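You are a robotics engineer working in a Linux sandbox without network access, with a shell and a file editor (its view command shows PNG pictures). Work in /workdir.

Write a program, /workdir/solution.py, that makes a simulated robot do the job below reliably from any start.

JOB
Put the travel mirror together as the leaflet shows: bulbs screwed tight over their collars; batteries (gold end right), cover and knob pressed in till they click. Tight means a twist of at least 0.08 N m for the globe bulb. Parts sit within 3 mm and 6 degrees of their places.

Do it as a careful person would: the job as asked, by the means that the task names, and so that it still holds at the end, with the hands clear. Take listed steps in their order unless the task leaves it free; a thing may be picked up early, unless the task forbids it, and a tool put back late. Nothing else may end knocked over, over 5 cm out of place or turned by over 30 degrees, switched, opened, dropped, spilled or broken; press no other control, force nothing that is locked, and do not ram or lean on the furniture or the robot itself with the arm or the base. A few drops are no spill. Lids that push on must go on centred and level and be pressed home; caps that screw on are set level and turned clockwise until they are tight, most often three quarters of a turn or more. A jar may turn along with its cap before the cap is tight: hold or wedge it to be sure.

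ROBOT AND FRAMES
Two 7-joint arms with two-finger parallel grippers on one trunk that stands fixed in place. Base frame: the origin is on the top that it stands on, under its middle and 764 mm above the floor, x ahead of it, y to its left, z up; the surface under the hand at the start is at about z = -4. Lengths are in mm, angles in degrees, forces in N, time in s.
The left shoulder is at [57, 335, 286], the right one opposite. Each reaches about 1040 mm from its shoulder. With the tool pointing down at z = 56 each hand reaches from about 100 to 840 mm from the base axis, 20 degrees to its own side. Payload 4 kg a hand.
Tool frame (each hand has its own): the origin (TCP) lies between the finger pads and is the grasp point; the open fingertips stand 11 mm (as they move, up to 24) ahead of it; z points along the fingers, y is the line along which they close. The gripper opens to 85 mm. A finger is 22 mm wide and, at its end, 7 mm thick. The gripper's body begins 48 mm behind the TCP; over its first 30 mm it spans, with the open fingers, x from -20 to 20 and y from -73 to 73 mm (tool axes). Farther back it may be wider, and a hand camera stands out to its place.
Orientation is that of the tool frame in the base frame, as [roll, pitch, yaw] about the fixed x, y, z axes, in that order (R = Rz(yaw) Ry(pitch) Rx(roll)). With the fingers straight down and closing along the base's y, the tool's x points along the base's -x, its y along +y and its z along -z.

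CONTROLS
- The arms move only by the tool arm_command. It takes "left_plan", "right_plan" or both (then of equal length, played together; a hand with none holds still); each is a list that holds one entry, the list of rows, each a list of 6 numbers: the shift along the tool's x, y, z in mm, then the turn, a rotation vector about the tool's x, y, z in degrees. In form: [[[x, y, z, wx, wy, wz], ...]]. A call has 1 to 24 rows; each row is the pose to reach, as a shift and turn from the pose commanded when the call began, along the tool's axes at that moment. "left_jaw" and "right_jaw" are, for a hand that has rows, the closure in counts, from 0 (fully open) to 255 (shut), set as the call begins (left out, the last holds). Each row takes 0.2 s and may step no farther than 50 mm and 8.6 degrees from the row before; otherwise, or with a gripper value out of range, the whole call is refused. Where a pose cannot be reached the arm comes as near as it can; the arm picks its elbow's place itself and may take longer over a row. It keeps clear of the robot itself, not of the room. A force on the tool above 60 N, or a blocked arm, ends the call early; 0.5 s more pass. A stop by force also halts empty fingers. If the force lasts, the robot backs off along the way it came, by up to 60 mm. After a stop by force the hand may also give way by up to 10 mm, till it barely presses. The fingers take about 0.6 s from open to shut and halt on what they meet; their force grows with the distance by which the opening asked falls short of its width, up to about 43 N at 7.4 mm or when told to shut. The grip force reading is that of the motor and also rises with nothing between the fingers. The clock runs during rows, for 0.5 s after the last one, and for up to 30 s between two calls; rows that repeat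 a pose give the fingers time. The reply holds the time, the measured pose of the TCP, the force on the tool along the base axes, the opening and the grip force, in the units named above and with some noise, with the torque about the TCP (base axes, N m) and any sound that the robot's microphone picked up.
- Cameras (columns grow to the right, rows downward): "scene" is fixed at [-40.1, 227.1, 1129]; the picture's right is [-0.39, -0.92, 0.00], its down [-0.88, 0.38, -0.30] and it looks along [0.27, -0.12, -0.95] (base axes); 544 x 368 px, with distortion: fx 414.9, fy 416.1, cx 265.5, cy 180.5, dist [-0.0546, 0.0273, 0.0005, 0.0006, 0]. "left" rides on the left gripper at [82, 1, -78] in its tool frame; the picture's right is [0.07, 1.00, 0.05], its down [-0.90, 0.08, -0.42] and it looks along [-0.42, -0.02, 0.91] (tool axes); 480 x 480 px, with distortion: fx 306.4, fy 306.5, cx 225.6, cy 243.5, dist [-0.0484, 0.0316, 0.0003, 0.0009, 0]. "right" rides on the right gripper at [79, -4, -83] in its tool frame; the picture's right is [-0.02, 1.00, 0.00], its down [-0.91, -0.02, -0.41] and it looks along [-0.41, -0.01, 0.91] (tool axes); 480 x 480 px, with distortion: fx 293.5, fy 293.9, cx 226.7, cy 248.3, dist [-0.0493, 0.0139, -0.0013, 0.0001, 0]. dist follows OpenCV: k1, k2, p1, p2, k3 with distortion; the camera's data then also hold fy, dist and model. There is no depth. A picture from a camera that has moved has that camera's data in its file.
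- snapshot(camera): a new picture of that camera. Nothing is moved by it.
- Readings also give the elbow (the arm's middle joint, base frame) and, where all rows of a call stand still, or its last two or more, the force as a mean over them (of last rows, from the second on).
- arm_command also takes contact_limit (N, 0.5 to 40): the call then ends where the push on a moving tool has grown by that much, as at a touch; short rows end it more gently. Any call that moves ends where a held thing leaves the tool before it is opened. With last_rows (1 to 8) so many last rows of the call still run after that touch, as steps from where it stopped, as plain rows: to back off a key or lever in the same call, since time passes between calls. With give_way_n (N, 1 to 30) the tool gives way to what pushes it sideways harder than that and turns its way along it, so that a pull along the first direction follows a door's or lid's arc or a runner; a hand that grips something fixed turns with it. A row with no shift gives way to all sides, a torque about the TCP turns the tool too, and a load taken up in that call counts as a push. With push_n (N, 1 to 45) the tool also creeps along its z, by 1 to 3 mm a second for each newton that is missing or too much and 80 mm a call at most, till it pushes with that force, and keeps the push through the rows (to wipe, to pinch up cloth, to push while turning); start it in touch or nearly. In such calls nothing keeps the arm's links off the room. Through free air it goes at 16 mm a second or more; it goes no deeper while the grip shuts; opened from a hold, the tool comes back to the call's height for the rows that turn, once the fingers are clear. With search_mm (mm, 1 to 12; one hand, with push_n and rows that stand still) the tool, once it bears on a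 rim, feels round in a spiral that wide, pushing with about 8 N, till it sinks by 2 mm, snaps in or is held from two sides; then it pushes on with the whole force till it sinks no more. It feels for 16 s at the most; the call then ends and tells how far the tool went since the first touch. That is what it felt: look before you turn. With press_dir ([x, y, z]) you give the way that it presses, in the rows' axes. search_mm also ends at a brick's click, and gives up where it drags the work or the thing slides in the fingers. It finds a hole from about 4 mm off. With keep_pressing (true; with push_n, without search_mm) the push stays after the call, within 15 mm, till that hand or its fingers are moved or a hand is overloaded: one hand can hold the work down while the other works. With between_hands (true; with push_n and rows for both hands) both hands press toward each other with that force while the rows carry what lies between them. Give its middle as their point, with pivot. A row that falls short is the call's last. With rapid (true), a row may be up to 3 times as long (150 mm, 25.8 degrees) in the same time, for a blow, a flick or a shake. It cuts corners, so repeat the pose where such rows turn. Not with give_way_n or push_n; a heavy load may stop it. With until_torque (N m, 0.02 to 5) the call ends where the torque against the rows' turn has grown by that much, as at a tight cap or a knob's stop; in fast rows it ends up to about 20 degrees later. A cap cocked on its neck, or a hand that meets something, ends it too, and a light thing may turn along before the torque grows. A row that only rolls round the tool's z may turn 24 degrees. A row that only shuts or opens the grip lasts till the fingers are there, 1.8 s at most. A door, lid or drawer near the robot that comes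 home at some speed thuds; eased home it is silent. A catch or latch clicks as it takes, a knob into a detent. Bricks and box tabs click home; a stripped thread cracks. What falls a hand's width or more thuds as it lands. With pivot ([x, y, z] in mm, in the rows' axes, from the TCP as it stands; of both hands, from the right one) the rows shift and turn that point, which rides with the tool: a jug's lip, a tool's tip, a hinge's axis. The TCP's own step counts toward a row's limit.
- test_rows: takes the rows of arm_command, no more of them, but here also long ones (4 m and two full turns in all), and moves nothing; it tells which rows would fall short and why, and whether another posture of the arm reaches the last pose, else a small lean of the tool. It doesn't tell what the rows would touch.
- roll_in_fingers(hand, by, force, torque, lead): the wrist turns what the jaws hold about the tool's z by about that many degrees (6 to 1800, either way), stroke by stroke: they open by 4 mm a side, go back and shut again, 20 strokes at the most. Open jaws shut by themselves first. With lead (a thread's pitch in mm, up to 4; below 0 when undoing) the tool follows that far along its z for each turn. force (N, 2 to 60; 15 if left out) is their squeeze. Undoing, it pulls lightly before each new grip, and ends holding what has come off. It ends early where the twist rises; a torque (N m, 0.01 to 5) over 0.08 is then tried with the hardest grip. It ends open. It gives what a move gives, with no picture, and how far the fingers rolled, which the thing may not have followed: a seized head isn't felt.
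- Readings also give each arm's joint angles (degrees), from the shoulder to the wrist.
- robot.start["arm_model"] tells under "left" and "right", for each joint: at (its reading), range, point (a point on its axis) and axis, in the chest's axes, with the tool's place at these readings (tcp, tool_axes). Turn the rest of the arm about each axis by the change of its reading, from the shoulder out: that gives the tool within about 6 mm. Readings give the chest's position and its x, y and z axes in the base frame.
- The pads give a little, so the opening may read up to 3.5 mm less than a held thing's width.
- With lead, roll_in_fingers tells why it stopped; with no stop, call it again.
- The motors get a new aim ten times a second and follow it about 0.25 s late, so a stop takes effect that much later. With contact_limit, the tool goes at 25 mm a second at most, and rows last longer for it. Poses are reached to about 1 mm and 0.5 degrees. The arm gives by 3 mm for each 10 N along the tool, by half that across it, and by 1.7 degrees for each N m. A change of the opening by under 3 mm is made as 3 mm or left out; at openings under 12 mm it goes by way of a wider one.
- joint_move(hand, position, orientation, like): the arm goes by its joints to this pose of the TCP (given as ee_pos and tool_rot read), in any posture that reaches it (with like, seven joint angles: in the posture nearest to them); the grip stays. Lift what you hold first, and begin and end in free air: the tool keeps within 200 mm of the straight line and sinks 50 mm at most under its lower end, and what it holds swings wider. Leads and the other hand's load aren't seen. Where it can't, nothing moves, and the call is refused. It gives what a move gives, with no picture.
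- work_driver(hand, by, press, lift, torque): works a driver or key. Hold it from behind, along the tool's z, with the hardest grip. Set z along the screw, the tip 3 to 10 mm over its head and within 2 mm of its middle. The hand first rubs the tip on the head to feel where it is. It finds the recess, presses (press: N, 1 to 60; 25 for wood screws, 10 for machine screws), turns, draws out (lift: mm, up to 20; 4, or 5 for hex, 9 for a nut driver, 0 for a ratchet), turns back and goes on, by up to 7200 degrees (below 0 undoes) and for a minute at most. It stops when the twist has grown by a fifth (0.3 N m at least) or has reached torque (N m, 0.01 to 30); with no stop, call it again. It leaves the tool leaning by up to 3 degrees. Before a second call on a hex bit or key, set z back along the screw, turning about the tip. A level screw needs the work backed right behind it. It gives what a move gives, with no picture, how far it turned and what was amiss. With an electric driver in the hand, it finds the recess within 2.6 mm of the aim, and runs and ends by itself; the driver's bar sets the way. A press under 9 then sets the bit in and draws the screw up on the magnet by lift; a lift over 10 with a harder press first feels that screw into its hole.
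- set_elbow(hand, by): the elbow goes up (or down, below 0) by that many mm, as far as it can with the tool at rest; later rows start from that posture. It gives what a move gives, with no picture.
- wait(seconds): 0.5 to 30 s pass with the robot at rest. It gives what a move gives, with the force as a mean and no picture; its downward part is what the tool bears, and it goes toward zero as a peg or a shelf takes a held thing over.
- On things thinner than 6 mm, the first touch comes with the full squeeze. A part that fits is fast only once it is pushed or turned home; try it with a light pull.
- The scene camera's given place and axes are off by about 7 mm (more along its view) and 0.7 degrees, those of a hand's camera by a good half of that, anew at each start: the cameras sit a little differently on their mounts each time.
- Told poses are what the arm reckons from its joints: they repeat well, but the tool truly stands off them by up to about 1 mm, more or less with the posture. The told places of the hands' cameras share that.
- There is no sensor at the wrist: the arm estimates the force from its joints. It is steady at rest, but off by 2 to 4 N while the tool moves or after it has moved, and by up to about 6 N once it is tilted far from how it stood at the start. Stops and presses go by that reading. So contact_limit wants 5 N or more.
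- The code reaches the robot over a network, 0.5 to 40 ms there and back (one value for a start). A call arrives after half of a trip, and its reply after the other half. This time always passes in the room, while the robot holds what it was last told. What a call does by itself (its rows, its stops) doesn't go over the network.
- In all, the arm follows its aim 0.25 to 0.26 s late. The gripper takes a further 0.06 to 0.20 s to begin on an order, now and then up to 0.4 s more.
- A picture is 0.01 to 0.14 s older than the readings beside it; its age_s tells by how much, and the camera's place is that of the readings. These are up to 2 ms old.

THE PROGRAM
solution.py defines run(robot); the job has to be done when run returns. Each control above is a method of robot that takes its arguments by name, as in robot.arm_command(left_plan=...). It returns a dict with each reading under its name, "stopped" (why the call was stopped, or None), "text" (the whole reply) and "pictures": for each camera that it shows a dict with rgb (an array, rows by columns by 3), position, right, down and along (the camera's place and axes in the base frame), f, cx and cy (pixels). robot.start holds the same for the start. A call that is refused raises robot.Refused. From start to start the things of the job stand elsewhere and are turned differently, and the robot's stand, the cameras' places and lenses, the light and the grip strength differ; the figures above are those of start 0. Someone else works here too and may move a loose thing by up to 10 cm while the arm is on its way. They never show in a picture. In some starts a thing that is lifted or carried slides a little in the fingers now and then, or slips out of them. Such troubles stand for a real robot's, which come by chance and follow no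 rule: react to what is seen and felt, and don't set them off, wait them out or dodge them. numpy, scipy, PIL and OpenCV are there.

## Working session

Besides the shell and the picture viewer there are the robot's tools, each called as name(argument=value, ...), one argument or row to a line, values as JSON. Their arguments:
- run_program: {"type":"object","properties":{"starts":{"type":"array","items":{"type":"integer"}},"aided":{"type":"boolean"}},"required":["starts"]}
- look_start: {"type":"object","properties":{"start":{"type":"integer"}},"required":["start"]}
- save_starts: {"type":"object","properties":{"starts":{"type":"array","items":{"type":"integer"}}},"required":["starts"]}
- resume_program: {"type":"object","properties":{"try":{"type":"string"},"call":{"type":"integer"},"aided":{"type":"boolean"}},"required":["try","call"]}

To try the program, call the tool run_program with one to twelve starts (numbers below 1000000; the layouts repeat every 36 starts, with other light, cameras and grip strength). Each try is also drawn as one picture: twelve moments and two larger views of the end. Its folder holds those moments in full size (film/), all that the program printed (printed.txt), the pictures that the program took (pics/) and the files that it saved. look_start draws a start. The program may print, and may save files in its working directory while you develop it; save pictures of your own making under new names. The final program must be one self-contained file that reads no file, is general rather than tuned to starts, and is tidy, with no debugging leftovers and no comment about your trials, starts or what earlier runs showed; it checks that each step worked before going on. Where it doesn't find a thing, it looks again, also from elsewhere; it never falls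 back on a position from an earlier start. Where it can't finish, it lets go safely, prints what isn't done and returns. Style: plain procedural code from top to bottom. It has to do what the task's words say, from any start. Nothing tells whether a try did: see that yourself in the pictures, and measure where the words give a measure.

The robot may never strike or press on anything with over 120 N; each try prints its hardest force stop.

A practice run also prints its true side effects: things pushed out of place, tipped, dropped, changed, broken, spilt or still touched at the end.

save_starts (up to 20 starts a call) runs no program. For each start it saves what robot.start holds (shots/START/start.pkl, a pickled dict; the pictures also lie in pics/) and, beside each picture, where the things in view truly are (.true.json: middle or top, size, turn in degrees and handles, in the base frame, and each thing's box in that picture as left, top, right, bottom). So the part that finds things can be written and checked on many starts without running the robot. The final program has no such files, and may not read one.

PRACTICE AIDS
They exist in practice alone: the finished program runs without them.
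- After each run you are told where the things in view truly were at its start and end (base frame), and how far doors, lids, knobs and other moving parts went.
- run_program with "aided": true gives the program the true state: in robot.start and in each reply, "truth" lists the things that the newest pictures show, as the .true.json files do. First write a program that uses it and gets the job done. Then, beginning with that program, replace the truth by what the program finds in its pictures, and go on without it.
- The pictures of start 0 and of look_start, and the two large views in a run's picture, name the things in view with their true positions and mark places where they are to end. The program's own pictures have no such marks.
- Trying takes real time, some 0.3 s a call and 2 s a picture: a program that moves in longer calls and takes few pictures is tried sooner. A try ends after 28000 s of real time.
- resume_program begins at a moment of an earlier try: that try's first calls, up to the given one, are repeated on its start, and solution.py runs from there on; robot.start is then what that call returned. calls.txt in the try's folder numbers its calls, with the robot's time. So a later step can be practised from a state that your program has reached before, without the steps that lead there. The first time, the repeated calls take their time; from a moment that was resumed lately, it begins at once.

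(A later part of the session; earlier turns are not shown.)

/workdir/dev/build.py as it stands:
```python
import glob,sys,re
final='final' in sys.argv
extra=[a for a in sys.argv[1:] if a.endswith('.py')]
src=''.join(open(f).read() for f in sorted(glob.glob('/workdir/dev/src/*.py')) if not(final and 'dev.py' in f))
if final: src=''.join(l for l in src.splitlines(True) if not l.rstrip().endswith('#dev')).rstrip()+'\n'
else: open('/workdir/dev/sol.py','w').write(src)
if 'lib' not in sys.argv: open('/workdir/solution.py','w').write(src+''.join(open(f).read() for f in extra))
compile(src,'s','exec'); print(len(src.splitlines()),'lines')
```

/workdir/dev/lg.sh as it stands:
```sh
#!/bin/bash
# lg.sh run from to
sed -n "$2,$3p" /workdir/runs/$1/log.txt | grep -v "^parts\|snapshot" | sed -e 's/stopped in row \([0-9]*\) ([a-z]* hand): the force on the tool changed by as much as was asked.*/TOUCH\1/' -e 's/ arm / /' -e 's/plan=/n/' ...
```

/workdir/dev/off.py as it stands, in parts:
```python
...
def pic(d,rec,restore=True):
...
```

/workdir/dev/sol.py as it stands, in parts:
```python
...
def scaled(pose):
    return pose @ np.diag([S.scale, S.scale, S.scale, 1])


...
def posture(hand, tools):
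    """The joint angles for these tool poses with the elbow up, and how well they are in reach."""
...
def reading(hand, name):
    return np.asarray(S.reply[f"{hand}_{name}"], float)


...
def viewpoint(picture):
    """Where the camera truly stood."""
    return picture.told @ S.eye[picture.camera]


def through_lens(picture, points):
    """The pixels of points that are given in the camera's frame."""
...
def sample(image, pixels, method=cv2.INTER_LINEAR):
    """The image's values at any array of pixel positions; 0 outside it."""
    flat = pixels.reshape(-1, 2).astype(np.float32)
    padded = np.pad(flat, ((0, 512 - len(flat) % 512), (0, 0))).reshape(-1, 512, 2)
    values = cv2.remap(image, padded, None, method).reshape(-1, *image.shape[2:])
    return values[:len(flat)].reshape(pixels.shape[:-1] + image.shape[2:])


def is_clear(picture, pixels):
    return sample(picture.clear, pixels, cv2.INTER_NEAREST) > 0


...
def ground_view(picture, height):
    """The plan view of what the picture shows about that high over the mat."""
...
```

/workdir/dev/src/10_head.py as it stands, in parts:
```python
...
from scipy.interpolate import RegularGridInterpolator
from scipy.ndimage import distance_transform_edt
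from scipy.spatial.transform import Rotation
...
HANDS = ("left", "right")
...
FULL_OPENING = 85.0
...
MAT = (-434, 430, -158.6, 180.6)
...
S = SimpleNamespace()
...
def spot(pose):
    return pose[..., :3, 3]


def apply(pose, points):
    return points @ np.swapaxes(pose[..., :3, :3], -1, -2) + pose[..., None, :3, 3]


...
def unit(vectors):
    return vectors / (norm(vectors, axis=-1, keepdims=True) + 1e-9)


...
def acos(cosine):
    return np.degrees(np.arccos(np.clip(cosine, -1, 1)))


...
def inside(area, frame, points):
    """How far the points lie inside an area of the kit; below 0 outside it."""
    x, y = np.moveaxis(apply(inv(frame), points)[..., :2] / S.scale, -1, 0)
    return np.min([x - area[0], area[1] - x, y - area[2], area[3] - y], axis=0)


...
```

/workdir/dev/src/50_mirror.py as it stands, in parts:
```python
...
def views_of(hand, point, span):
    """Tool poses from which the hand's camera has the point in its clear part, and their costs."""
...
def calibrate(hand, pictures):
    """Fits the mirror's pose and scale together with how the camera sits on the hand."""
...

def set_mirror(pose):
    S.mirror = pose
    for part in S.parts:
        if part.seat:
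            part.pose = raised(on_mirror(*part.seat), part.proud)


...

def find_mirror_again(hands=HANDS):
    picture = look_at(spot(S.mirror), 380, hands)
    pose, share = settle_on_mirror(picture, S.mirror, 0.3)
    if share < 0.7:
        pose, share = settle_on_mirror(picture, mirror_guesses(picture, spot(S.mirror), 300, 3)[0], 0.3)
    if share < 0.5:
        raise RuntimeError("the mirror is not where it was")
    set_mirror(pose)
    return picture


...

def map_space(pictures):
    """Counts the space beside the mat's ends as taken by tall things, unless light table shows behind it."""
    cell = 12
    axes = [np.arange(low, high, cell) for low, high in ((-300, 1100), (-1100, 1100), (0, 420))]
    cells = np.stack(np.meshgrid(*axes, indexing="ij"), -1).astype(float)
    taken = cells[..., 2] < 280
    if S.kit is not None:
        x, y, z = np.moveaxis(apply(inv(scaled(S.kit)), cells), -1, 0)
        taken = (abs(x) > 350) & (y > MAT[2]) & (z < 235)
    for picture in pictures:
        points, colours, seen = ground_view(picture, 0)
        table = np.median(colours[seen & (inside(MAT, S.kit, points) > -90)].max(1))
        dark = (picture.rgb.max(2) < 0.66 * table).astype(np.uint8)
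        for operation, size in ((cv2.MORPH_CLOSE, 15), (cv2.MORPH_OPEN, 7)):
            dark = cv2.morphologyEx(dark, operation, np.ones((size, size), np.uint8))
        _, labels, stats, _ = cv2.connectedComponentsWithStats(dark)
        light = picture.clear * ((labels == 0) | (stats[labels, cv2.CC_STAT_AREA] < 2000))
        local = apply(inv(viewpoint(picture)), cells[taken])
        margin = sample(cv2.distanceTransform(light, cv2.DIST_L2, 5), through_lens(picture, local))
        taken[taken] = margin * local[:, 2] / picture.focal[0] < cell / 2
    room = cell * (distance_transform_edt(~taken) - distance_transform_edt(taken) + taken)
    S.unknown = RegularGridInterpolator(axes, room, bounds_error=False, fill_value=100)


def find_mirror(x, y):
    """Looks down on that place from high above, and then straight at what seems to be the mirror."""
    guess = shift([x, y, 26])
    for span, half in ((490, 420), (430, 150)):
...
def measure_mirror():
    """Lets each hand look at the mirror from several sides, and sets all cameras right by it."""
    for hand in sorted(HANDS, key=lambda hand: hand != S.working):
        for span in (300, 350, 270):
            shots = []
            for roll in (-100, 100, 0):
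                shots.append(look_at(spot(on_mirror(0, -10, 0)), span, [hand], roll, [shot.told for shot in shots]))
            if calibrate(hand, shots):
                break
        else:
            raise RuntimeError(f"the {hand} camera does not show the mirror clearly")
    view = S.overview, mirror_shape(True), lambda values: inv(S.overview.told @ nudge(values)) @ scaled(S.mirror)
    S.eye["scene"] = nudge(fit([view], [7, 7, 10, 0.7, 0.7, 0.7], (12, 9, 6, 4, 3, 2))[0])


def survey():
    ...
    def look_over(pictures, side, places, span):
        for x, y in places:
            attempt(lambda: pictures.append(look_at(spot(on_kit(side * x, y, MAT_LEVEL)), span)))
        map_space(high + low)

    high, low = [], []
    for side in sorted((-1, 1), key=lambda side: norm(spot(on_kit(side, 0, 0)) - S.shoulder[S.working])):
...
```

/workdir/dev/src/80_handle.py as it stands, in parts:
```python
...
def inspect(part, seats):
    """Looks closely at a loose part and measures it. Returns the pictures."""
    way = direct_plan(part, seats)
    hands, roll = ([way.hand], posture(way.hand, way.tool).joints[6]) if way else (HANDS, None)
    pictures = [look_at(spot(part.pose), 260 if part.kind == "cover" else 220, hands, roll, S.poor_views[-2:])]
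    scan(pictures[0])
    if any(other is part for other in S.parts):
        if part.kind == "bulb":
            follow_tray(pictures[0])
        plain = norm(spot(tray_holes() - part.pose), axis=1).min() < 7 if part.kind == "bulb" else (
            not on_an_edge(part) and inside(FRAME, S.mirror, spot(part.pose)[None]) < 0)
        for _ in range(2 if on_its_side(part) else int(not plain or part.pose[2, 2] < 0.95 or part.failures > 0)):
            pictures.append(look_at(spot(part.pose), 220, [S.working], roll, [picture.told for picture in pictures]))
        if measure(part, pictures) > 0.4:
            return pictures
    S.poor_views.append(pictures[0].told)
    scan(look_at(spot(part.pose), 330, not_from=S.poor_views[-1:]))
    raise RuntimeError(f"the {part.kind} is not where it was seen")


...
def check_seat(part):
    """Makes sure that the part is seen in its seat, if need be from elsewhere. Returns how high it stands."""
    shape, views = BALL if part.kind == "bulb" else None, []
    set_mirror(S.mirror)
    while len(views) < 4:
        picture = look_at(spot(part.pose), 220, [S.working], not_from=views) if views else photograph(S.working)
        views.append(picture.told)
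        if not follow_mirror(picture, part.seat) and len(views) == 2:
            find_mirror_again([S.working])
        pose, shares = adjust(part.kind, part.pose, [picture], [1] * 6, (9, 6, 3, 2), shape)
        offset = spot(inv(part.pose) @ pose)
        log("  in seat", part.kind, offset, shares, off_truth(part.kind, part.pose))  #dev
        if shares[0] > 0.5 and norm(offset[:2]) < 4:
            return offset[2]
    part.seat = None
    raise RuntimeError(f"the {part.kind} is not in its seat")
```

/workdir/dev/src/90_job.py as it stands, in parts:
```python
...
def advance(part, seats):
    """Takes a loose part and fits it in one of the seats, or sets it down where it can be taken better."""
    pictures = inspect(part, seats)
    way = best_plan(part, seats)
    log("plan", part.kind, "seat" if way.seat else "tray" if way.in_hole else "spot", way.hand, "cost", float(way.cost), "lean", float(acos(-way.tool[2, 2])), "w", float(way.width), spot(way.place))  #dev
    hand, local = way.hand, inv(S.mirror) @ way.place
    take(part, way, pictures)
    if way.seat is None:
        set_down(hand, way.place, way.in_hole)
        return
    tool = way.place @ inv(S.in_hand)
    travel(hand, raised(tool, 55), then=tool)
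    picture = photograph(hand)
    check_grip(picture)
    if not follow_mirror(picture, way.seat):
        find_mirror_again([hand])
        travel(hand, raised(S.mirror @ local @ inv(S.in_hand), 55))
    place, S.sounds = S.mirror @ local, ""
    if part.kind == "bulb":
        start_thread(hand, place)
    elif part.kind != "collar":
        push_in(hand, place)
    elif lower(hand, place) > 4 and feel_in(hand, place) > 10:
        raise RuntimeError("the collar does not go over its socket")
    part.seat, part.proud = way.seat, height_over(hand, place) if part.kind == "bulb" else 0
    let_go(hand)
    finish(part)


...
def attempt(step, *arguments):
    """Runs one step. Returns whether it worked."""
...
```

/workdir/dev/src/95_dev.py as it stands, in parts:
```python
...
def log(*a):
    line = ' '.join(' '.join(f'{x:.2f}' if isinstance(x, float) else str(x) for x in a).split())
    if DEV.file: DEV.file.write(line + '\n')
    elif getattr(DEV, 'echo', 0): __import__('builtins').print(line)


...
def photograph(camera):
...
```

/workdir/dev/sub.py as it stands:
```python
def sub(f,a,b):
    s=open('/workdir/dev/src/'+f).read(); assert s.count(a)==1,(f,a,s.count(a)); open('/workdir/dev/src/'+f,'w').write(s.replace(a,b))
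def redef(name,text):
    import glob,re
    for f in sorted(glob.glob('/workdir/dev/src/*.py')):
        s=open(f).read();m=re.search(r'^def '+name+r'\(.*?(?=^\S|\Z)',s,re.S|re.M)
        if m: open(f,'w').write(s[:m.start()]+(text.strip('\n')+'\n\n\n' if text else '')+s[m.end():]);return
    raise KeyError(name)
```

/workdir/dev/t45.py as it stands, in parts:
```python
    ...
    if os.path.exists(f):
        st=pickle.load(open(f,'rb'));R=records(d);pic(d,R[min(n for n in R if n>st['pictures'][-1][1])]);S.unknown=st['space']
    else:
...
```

```bash
cd /workdir; cat > dev/sum.sh <<'EOF'
#!/bin/bash
# short summary of a run's log
for d in "$@"; do echo "## $d"; grep -n "=====\|PRINT\|^plan\|CRASH\| joi " /workdir/runs/$d/log.txt | sed -E -e 's/===== ([a-z]{3})[a-z]* \[ *(-?[0-9]+)[.0-9]* +(-?[0-9]+).*/\1(\2,\3)/' -e 's/^[0-9]+:plan [a-z]+ ([a-z]+) (.)[a-z]+ cost ([0-9]+).* lean ([0-9]+).* w ([0-9]+).*/\1-\2c\3l\4/' -e 's/PRINT Trouble: (.*)/<<\1>>/' -e 's/^([0-9]+):#.* joi .*/J/' | cut -c1-${W:-110} | tr '\n' ' '; echo; done
EOF
chmod +x dev/sum.sh; dev/sum.sh 020_start7; cd dev; python3 t45.py 020_start7
```

```text
## 020_start7
95:bat(446,-338) spot-rc19l12 116:bat(371,-161) seat-rc6l0 156:bat(472,-245) seat-rc5l0 192:bat(370,-259) seat-rc8l0 223:bat(367,-113) seat-rc9l0 258:cov(211,392) 259:<<no hand can look at that place>> 262:cov(211,392) 263:<<no hand can look at that place>> 266:cov(211,392) 267:<<no hand can look at that place>> 270:cov(211,392) 271:<<no hand can look at that place>> 274:cov(211,392) 275:<<no hand can look at that place>> 278:cov(211,392) 279:<<no hand can look at that place>> 282:===== search cover 291:cov(210,394) 292:<<no hand can look at that place>> 293:cov(210,394) 294:<<no hand can look at that place>> 295:cov(210,394) 296:<<no hand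 can look at that place>> 297:cov(210,394) 298:<<no hand can look at that place>> 299:cov(210,394) 300:<<no hand can look at that place>> 301:cov(210,394) 302:<<no hand can look at that place>> 303:kno(457,-147) 304:<<no hand can look at that place>> 305:kno(457,-147) 306:<<no hand can look at that place>> 307:kno(457,-147) 308:<<no hand can look at that place>> 309:kno(457,-147) 310:<<no hand can look at that place>> 311:kno(457,-147) 312:<<no hand can look at that place>> 313:kno(457,-147) 314:<<no hand can look at that place>> 315:===== search knob 322:kno(457,-147) seat-rc3l0 360:col(225,-249) seat-rc9l12 390:col(81,-237) seat-lc9l12 408:<<the left arm cannot get there>> 409:col(221,-117) seat-lc4l0 436:col(76,-165) seat-lc7l6 467:col(255,-298) seat-lc7l6 502:col(128,-49) seat-lc7l6 534:col(82,-237) seat-lc12l20 564:bul(471,238) 565:<<no hand can look at that place>> 568:bul(399,281) tray-lc17l12 597:bul(306,275) spot-lc23l0 623:bul(361,338) seat-lc1l0 685:bul(470,238) spot-lc13l15 710:bul(285,470) tray-lc10l42 738:bul(432,410) seat-lc1l0 797:bul(407,501) spot-lc12l0 825:bul(385,-246) 836:<<the bulb is not where it was seen>> 837:bul(403,-229) tray-rc9l30 865:bul(432,411) seat-lc3l0 924:bul(487,361) spot-lc18l0 952:bul(384,-246) tray-rc7l15 985:bul(361,410) seat-lc3l0 1048:bul(441,-156) tray-rc5l30 1080:bul(433,411) seat-lc1l0 1142:bul(326,-130) tray-lc7l15 1170:bul(363,341) seat-lc1l0 1232:PRINT Not done: 1 x cover. 
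```

View /workdir/v/a.png

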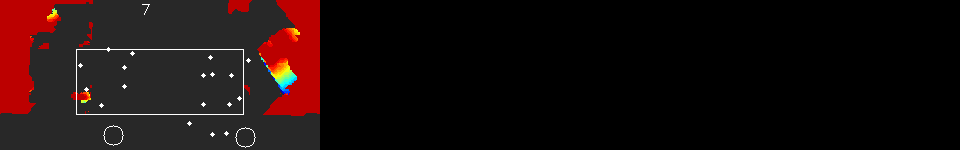

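```bash
cd /workdir; dev/lg.sh 020_start7 255 266 200; dev/lg.sh 020_start7 390 408 330;  dev/lg.sh 020_start7 562 568 200; ls -l --time-style=full-iso runs/020_start7/st_*.pkl | awk '{print substr($7,1,8),$9}' | sort | sed 's/runs.*st_//' | tr '\n' ' '; dev/lg.sh 020_start7 623 684 150
```

```text
follow [ 0. 0.1 -0.07 0.16 0.08] [0.73]
follow [-0.21 0.05 0.04 -0.07 0.25] [0.89]
in seat battery [ 1.23 -0.26 0.8 ] [0.74] TRUE err [-0.5 1. 0.8] tilt 11
===== cover [211.31 392.63 12.7 ] -> [ -28. -106. 9.7]
PRINT Trouble: no hand can look at that place
#211 t319 r n2,jaw=228 p [217.1, 209.4, 105.3] F [-4 2 0] Tz -0.02 op 10.0/0 j [76 45 5 78 -4 58 19]
#212 t320 r n3 p [217.0, 209.5, 155.7] F [-3 0 -1] Tz -0.12 op 10.0/0 j [76 42 4 74 -3 65 19]
===== cover [211.31 392.63 12.7 ] -> [ -28. -106. 9.7]
PRINT Trouble: no hand can look at that place
#213 t322 r n2,jaw=198 p [216.8, 209.3, 155.3] F [-3 0 -1] Tz -0.12 op 18.8/0 j [76 42 4 74 -3 65 19]
#214 t323 r n3 p [217.7, 208.3, 206.2] F [-2 2 -2] Tz 0.03 op 18.8/0 j [76 39 4 70 -3 72 18]
===== cover [211.31 392.63 12.7 ] -> [ -28. -106. 9.7]
===== collar [ 81.92 -237.05 1.76] -> [126. 31. 8.]
#284 t440 r n24 p [390.6, -635.0, 341.9] F [-2 0 -1] Tz 0.06 op 41.2/0 j [-40 19 0 76 4 85 22]
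#285 t443 r n10 p [134.8, -762.9, 347.2] F [-3 -2 0] Tz 0.08 op 41.2/0 j [-68 17 18 79 -6 84 6]
#286 t444 r n1 p [136.0, -763.0, 345.1] F [-4 -1 0] Tz -0.01 op 40.8/0 j [-68 17 18 79 -6 84 6]
#288 t450 l n24,jaw=0 p [407.1, 132.8, 195.7] F [ 1 0 -1] Tz -0.21 op 85.2/0 j [ 24 11 -3 120 -5 34 -54]
#289 t453 l n14,jaw=0 p [89.2, -181.9, 118.3] F [1 0 0] Tz -0.30 op 85.2/0 j [ 77 30 -9 114 -3 14 -85]
#290 t454 l n1 p [89.3, -181.8, 115.6] F [1 0 2] Tz -0.26 op 85.2/0 j [ 77 30 -9 114 -3 14 -85]
free fit 3.64 1.86 [0.84] flat [0.83]
measured collar [ 82.13 -237.27 1.33] 0.00 [0.83] TRUE err [ 0.1 -0.3 -0.7] tilt 0
plan collar seat left cost 9.58 lean 12.00 w 32.83 [352.95 -19.82 32.44]
#292 test left hand would fall short: row 7, 8 (row 7: the would meet the other arm; short by 262.0 mm and 0.0 degrees; another posture of the arm reaches the last pose)
#293 test left hand would fall short: row 8, 9 (row 8: the would meet the other arm; short by 262.0 mm and 0.0 degrees; another posture of the arm reaches the last pose)
#294 test left hand would fall short: row 8, 9 (row 8: the would meet the other arm; short by 262.0 mm and 0.0 degrees; another posture of the arm reaches the last pose)
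#295 test left hand would fall short: row 14, 15, 16, 17 (row 14: joint 6, 7 at its end (1 is at the shoulder); short by 3.0 mm and 11.0 degrees; another posture of the reaches the last pose)
#296 test left hand would fall short: row 14, 15, 16, 17 (row 14: joint 6, 7 at its end (1 is at the shoulder); short by 5.0 mm and 4.0 degrees; another posture of the reaches the last pose)
#297 test left hand would fall short: row 6, 7, 8, 9, 10, 11, 12, 13, 14, 15, 16, 17 (row 6: the would meet the other arm; short by 4.0 mm and 6.0 degrees; another posture of the arm reaches the last pose)
PRINT Trouble: the left cannot get there
follow [ 0.07 0.05 -0.08 0.01 -0.07] [1.]
in seat collar [-0.12 -0.22 -0.62] [0.92] TRUE err [-0.3 -0.5 -0.4] tilt 0
===== bulb [471.53 238.08 21.88] -> [126. 99. 37.2]
PRINT Trouble: no hand can look at that place
#403 t612 l n2,jaw=101 p [413.6, 214.9, 101.3] F [-1 1 1] Tz -0.14 op 51.6/0 j [ 20 32 -18 114 38 50 40]
#404 t613 l n3 p [413.4, 214.9, 152.0] F [-2 0 2] Tz -0.18 op 51.6/0 j [ 18 26 -21 111 33 58 45]
===== bulb [399.57 281.06 22.09] -> [126. 99. 37.2]
18:13:43 survey.pkl 18:13:50 98.pkl 18:14:29 114.pkl 18:15:27 141.pkl 18:16:27 166.pkl 18:17:18 186.pkl 18:18:16 210.pkl 18:18:20 212.pkl 18:18:23 214.pkl 18:18:26 216.pkl 18:18:28 218.pkl 18:18:31 220.pkl 18:18:33 222.pkl 18:18:53 230.pkl 18:19:08 236.pkl 18:20:13 263.pkl 18:21:50 282.pkl 18:22:15 297.pkl 18:22:55 314.pkl 18:24:30 334.pkl 18:25:19 360.pkl 18:26:23 381.pkl 18:27:08 402.pkl 18:27:11 404.pkl 18:27:58 423.pkl 18:28:50 443.pkl 18:31:57 490.pkl 18:32:43 509.pkl 18:33:27 530.pkl 18:36:22 574.pkl 18:37:19 596.pkl 18:37:43 606.pkl 18:38:26 627.pkl 18:40:51 673.pkl 18:41:42 695.pkl 18:42:39 722.pkl 18:45:25 772.pkl 18:46:13 799.pkl 18:48:48 848.pkl 18:49:41 869.pkl 18:52:03 915.pkl =====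 bulb [361.52 338.35 40.68] -> [-126. 31. 37.2]
#445 t679 l n23,jaw=0 p [348.0, 347.5, 167.5] F [0 0 0] Tz -0.25 op 85.2/0 j [ 16 6 24 131 -8 39 -17]
direction 66.00 112.00 0.97
tray [ 0.05 -0.28 0.03 0. 0.17] [1.]
measured bulb [361.75 338.7 42.21] 0.00 [0.97] TRUE err [-0.2 0.7 1.5] tilt 0
plan bulb seat left cost 1.19 lean 0.00 w 38.62 [350.09 221.9 59.83]
#448 t682 l n5,jaw=73 p [361.3, 338.9, 101.0] F [0 2 1] Tz -0.01 op 61.2/0 j [ 16 20 22 131 -15 31 -24]
last look [ 0.12 -0.06 -0.24] -0.00 [0.97 1. ] TRUE err [-0.1 0.6 1.3] tilt 0
#450 t685 l n2,cont=9,jaw=109 p [361.0, 338.4, 55.4] F [-1 1 0] Tz -0.03 op 49.2/0 j [ 11 28 16 133 -21 21 -19]
#451 t686 l n2,jaw=255 p [361.0, 338.3, 55.7] F [-2 1 0] Tz -0.09 op 37.9/43 j [ 11 28 16 133 -21 21 -19]
#452 t688 l n1,cont=12 p [361.7, 338.1, 75.3] F [-2 1 -1] Tz -0.23 op 37.9/43 j [ 13 24 19 132 -18 26 -21]
#454 t690 l n10 p [349.2, 220.8, 129.2] F [-1 1 -1] Tz -0.10 op 37.9/43 j [ 49 18 36 127 -17 39 -90]
in hand [ 0.87 -0. 13.73] moved [-2.05 0. 0.58] [ 0. -0. 0.] 0.80 9
follow [-0.25 -0.05 0.24 0.16 0.15] [0.61]
follow [-0.29 0.1 0.07 -0.04 0.25] [0.71]
#456 t692 l n3 p [349.7, 223.6, 100.8] F [-1 0 -1] Tz -0.09 op 37.9/43 j [ 45 22 32 130 -22 33 -85]
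#457 t693 l n1,cont=7 p [349.7, 223.3, 81.9] F [0 0 1] Tz -0.14 op 37.6/43 j [ 43 25 30 130 -25 30 -82] TOUCH1
over place [-0.5 -0.33 7.45]
#458 t699 l n23,push=5,unti=0.3 p [349.6, 221.5, 80.4] F [-1 5 4] Tz -0.04 op 37.6/42 j [ 2 26 -24 129 22 28 53]
over place [-0.34 0.25 5.96]
#459 t700 l n1 p [349.6, 221.4, 80.4] F [0 4 1] Tz -0.06 op 37.6/43 j [ 2 26 -24 129 22 28 53]
over place [-0.34 0.15 5.96]
#460 t701 l n2,jaw=115 p [349.4, 220.6, 80.3] F [-1 2 0] Tz -0.11 op 46.8/0 j [ 2 26 -24 129 22 28 53]
#461 t702 l n3 p [349.3, 220.4, 130.6] F [-1 2 0] Tz -0.24 op 46.8/0 j [ -3 19 -29 126 15 38 59]
#463 t708 l n24,jaw=91 p [349.7, 223.0, 130.3] F [-1 1 -1] Tz -0.15 op 54.8/0 j [ 32 16 14 127 -7 37 -95]
#464 t709 l n3,jaw=91 p [350.5, 222.8, 127.3] F [-2 3 0] Tz -0.06 op 54.8/0 j [ 33 17 16 127 -8 37 -102]
follow [ 0.77 -0.38 0.04 0.07 0.25] [0.63]
follow [-0.48 0.09 0.02 -0.03 0.34] [0.69]
in seat bulb [-0.21 -0.18 0.24] [0.85] TRUE err [-0.2 0.2 0.4] tilt 0
#466 t712 l n2,cont=9,jaw=115 p [350.2, 222.4, 79.2] F [-2 1 0] Tz -0.03 op 46.8/0 j [ 30 24 13 130 -12 27 -98]
#467 t713 l n2,jaw=151 p [349.9, 222.4, 79.3] F [-1 1 1] Tz -0.01 op 37.6/17 j [ 30 24 13 130 -12 27 -98]
#468 t717 l n12,unti=0.2 p [349.5, 222.2, 77.4] F [-4 1 3] Tz 0.02 op 37.6/21 j [-28 56 -80 128 67 63 81]
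#469 t718 l n1,jaw=118 p [349.6, 222.1, 77.5] F [0 0 0] Tz 0.02 op 46.4/0 j [-28 56 -80 128 67 63 81]
#470 t722 l n13 p [349.6, 222.0, 77.0] F [-2 1 0] Tz -0.15 op 46.4/0 j [ 57 31 50 131 -43 36 -65]
#471 t724 l n2,jaw=151 p [349.6, 222.1, 77.0] F [-1 2 1] Tz -0.05 op 37.6/16 j [ 57 31 50 131 -42 36 -66]
#472 t727 l n12,unti=0.2 p [349.9, 222.3, 75.3] F [-3 2 -1] Tz -0.12 op 37.6/21 j [-19 37 -55 129 51 39 67]
#473 t728 l n1,jaw=118 p [350.0, 222.3, 75.3] F [-2 2 0] Tz -0.14 op 46.0/0 j [-19 37 -55 129 51 39 67]
#474 t732 l n13 p [350.6, 222.4, 76.0] F [-1 0 2] Tz -0.09 op 46.0/0 j [ 54 29 45 131 -39 33 -69]
#475 t733 l n2,jaw=151 p [349.7, 222.3, 75.8] F [-3 0 0] Tz -0.10 op 38.4/16 j [ 54 29 45 131 -39 33 -69]
#476 t736 l n12,unti=0.2 p [349.6, 222.4, 74.0] F [-3 4 1] Tz 0.06 op 38.4/17 j [-23 42 -63 129 58 45 64]
#477 t738 l n1,jaw=118 p [349.5, 222.4, 74.0] F [-2 3 0] Tz -0.02 op 46.0/0 j [-23 42 -63 129 58 45 64]
#478 t742 l n13 p [350.4, 221.8, 74.5] F [-1 2 0] Tz -0.13 op 46.0/0 j [ 53 29 44 131 -39 32 -70]
#479 t743 l n2,jaw=151 p [349.6, 222.2, 74.4] F [-1 2 0] Tz -0.11 op 38.4/16 j [ 53 29 43 131 -39 32 -70]
#480 t744 l n12,unti=0.2 p [349.9, 222.4, 73.6] F [-2 0 1] Tz -0.24 op 38.4/17 j [ 33 25 17 131 -16 26 -57] stopped in row 4 (left hand): the torque g
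#481 t747 l n6,unti=0.2 p [350.8, 223.2, 73.3] F [0 0 0] Tz 0.02 op 37.9/15 j [ 30 25 13 130 -11 26 -45]
#482 t748 l n2,jaw=118 p [350.6, 223.7, 74.2] F [-2 2 1] Tz -0.19 op 45.6/0 j [ 33 25 17 131 -16 26 -55]
#483 t749 l n3 p [350.2, 223.4, 73.0] F [0 1 0] Tz -0.14 op 45.6/0 j [ 53 30 44 131 -40 33 -69]
#484 t751 l n2,jaw=151 p [350.0, 222.7, 73.7] F [-3 1 0] Tz -0.12 op 37.2/16 j [ 53 30 44 131 -39 33 -69]
#485 t752 l n12,unti=0.2 p [349.9, 224.2, 72.9] F [-2 3 -1] Tz -0.22 op 38.4/17 j [ 52 29 42 131 -38 32 -67] stopped in row 2 (left hand): the torque 
#486 t754 l n6,unti=0.2 p [350.1, 222.8, 72.9] F [-2 1 0] Tz -0.28 op 38.4/17 j [ 49 28 38 131 -34 31 -57] stopped in row 6 (left hand): the torque gr
#487 t756 l n6,unti=0.2 p [350.3, 223.3, 72.9] F [-1 1 0] Tz -0.21 op 37.9/16 j [ 48 28 37 131 -33 30 -54] stopped in row 3 (left hand): the torque gr
#488 t757 l n2,jaw=114 p [350.3, 223.5, 72.8] F [-1 0 0] Tz -0.09 op 46.8/0 j [ 48 28 37 131 -33 30 -54]
#489 t758 l n3 p [349.8, 223.8, 122.9] F [0 1 0] Tz -0.33 op 46.8/0 j [ 56 21 45 128 -23 39 -63]
follow [-0.02 0.04 -0.25 0.14 0.16] [0.72]
follow [-0.26 -0.02 -0.01 -0.09 0.23] [0.76]
in seat bulb [-0.25 0.07 0.37] [0.79] TRUE err [-0.1 0.4 -0.8] tilt 0
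```

```bash
cd /workdir/dev; export OMP_NUM_THREADS=1; python3 - <<'EOF'
from sub import *
redef('map_space','''
def map_space(pictures):
    """Maps the tall things beside the mat: the space that pictures show as dark, or that lies far off unseen."""
    cell = 12
    axes = [np.arange(low, high, cell) for low, high in ((-300, 1100), (-1100, 1100), (0, 420))]
    cells = np.stack(np.meshgrid(*axes, indexing="ij"), -1).astype(float)
    possible = likely = cells[..., 2] < 280
    if S.kit is not None:
        x, y, z = np.moveaxis(apply(inv(scaled(S.kit)), cells), -1, 0)
        possible, likely = (abs(x) > 350) & (y > MAT[2]) & (z < 235), abs(x) > (520 if pictures else 0)
    for picture in pictures:
        points, colours, seen = ground_view(picture, 0)
        table = np.median(colours[seen & (inside(MAT, S.kit, points) > -90)].max(1))
        dark = picture.clear * (picture.rgb.max(2) < 0.66 * table)
        for operation, size in ((cv2.MORPH_CLOSE, 15), (cv2.MORPH_OPEN, 7)):
            dark = cv2.morphologyEx(dark, operation, np.ones((size, size), np.uint8))
        _, labels, stats, _ = cv2.connectedComponentsWithStats(dark)
        light = ((labels == 0) | (stats[labels, cv2.CC_STAT_AREA] < 2000)).astype(np.uint8)
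        local = apply(inv(viewpoint(picture)), cells[possible])
        pixels = through_lens(picture, local)
        margin = sample(cv2.distanceTransform(light, cv2.DIST_L2, 5), pixels) * local[:, 2] / picture.focal[0]
        likely[possible] |= is_clear(picture, pixels)
        possible[possible] = (margin < cell / 2) | ~is_clear(picture, pixels)
    taken = possible & likely
    room = cell * (distance_transform_edt(~taken) - distance_transform_edt(taken) + taken)
    S.unknown = RegularGridInterpolator(axes, room, bounds_error=False, fill_value=100)
''')
redef('look_at','''
def look_at(point, span, hand=None, roll=None, not_from=()):
    """Takes a picture of the point from about that far away, if possible with that hand and wrist roll."""
    choices = []
    for other, stretch in [(other, stretch) for other in HANDS for stretch in (1, 1.25, 1.6)]:
        if S.held and other != S.working or min([cost for cost, _, _ in choices] + [99]) < 12 * (stretch - 1):
            continue
        tools, cost = views_of(other, point, span * stretch)
        wanted = reading(other, "joint angles")[6] if roll is None else roll
        cost += abs(posture(other, tools).joints[:, 6] - wanted) / (120 if roll is None else 12)
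        cost += 1.5 * (other != S.working) + 60 * (hand not in (None, other)) + 30 * (stretch - 1)
        for camera in not_from:
            cost += 12 * np.maximum(1 - acos(unit(spot(tools @ S.mount[other]) - point) @ unit(spot(camera) - point)) / 36, 0)
        choices += [(cost[i], other, tools[i]) for i in np.argsort(cost)[:2] if np.isfinite(cost[i])]
    for _, other, tool in sorted(choices, key=lambda choice: choice[0])[:5]:
        if attempt(travel, other, tool, None if S.held else FULL_OPENING):
            return photograph(other)
    raise RuntimeError("no hand can look at that place")
''')
sub('50_mirror.py','< 12 * (stretch - 1)','< 30 * (stretch - 1)')
sub('50_mirror.py','''def find_mirror_again(hands=HANDS):
    picture = look_at(spot(S.mirror), 380, hands)''','''def find_mirror_again():
    picture = look_at(spot(S.mirror), 380, S.working)''')
sub('50_mirror.py','''    set_mirror(pose)
    return picture
''','''    set_mirror(pose)
''')
sub('50_mirror.py','''span, [hand], roll, [shot.told for shot in shots]))
            if calibrate(hand, shots):''','''span, hand, roll, [shot.told for shot in shots]))
            if all(shot.camera == hand for shot in shots) and calibrate(hand, shots):''')
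sub('80_handle.py','''    hands, roll = ([way.hand], posture(way.hand, way.tool).joints[6]) if way else (HANDS, None)
    pictures = [look_at(spot(part.pose), 260 if part.kind == "cover" else 220, hands, roll, S.poor_views[-2:])]''','''    hand, roll = (way.hand, posture(way.hand, way.tool).joints[6]) if way else (None, None)
    pictures = [look_at(spot(part.pose), 260 if part.kind == "cover" else 220, hand, roll, S.poor_views[-2:])]''')
import re,glob
for f in glob.glob('src/*.py'):
    s=open(f).read();t=s.replace('find_mirror_again([S.working])','find_mirror_again()').replace('find_mirror_again([hand])','find_mirror_again()').replace(', [S.working],',', S.working,')
    if s!=t: open(f,'w').write(t)
sub('50_mirror.py','''        map_space(high + low)

    high, low''','''        map_space(high + low)

    high, low''')
s=open('t45.py').read().replace("S.unknown=st['space']","ps=[pic(d,R[n],False) for _,n in st['pictures']];map_space(ps)")
open('t45.py','w').write(s)
EOF
grep -n "look_at(" src/*.py | cut -c1-170; python3 build.py; python3 t45.py 020_start7
```

```text
src/50_mirror.py:69:def look_at(point, span, hand=None, roll=None, not_from=()):
src/50_mirror.py:165:    picture = look_at(spot(S.mirror), 380, S.working)
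src/50_mirror.py:220:        picture = look_at(spot(guess), span)
src/50_mirror.py:234:                shots.append(look_at(spot(on_mirror(0, -10, 0)), span, hand, roll, [shot.told for shot in shots]))
src/50_mirror.py:247:            attempt(lambda: pictures.append(look_at(spot(on_kit(side * x, y, MAT_LEVEL)), span)))
src/80_handle.py:7:    pictures = [look_at(spot(part.pose), 260 if part.kind == "cover" else 220, hand, roll, S.poor_views[-2:])]
src/80_handle.py:15:            pictures.append(look_at(spot(part.pose), 220, S.working, roll, [picture.told for picture in pictures]))
src/80_handle.py:19:    scan(look_at(spot(part.pose), 330, not_from=S.poor_views[-1:]))
src/80_handle.py:32:        scan(look_at(spot(before), 280))
src/80_handle.py:208:        picture = look_at(spot(part.pose), 220, S.working, not_from=views) if views else photograph(S.working)
src/90_job.py:86:    pictures = [look_at(point, 220)]
src/90_job.py:91:            pictures.append(look_at(point, 220, S.working, not_from=[picture.told for picture in pictures]))
src/90_job.py:110:        attempt(lambda: scan(look_at(place, S.chance.uniform(270, 340), roll=S.chance.uniform(-90, 90))))
1964 lines
```

View /workdir/v/a.png

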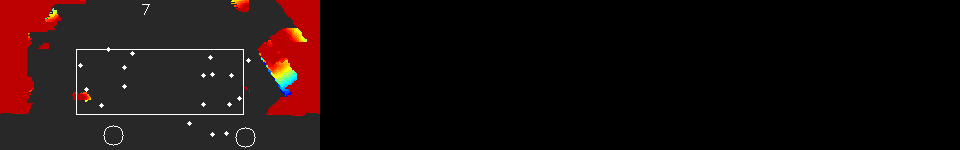

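```bash
cd /workdir/dev; export OMP_NUM_THREADS=1; python3 - <<'EOF'
from sub import *
sub('50_mirror.py','''    taken = possible & likely
''','''    bodies = label(possible & likely)[0]
    log("bodies", np.sort(np.bincount(bodies.ravel()))[::-1][1:7])  #dev
    taken = (bodies > 0) & (np.bincount(bodies.ravel())[bodies] > 500)
''')
sub('10_head.py','import distance_transform_edt','import distance_transform_edt, label')
EOF
python3 build.py; sed -i 's/^  ims=\[\]/  ims=[];sol.DEV.echo=1/' t45.py; python3 t45.py 020_start7
```

```text
1966 lines
bodies [72950 51613 580 119 104 26]
```

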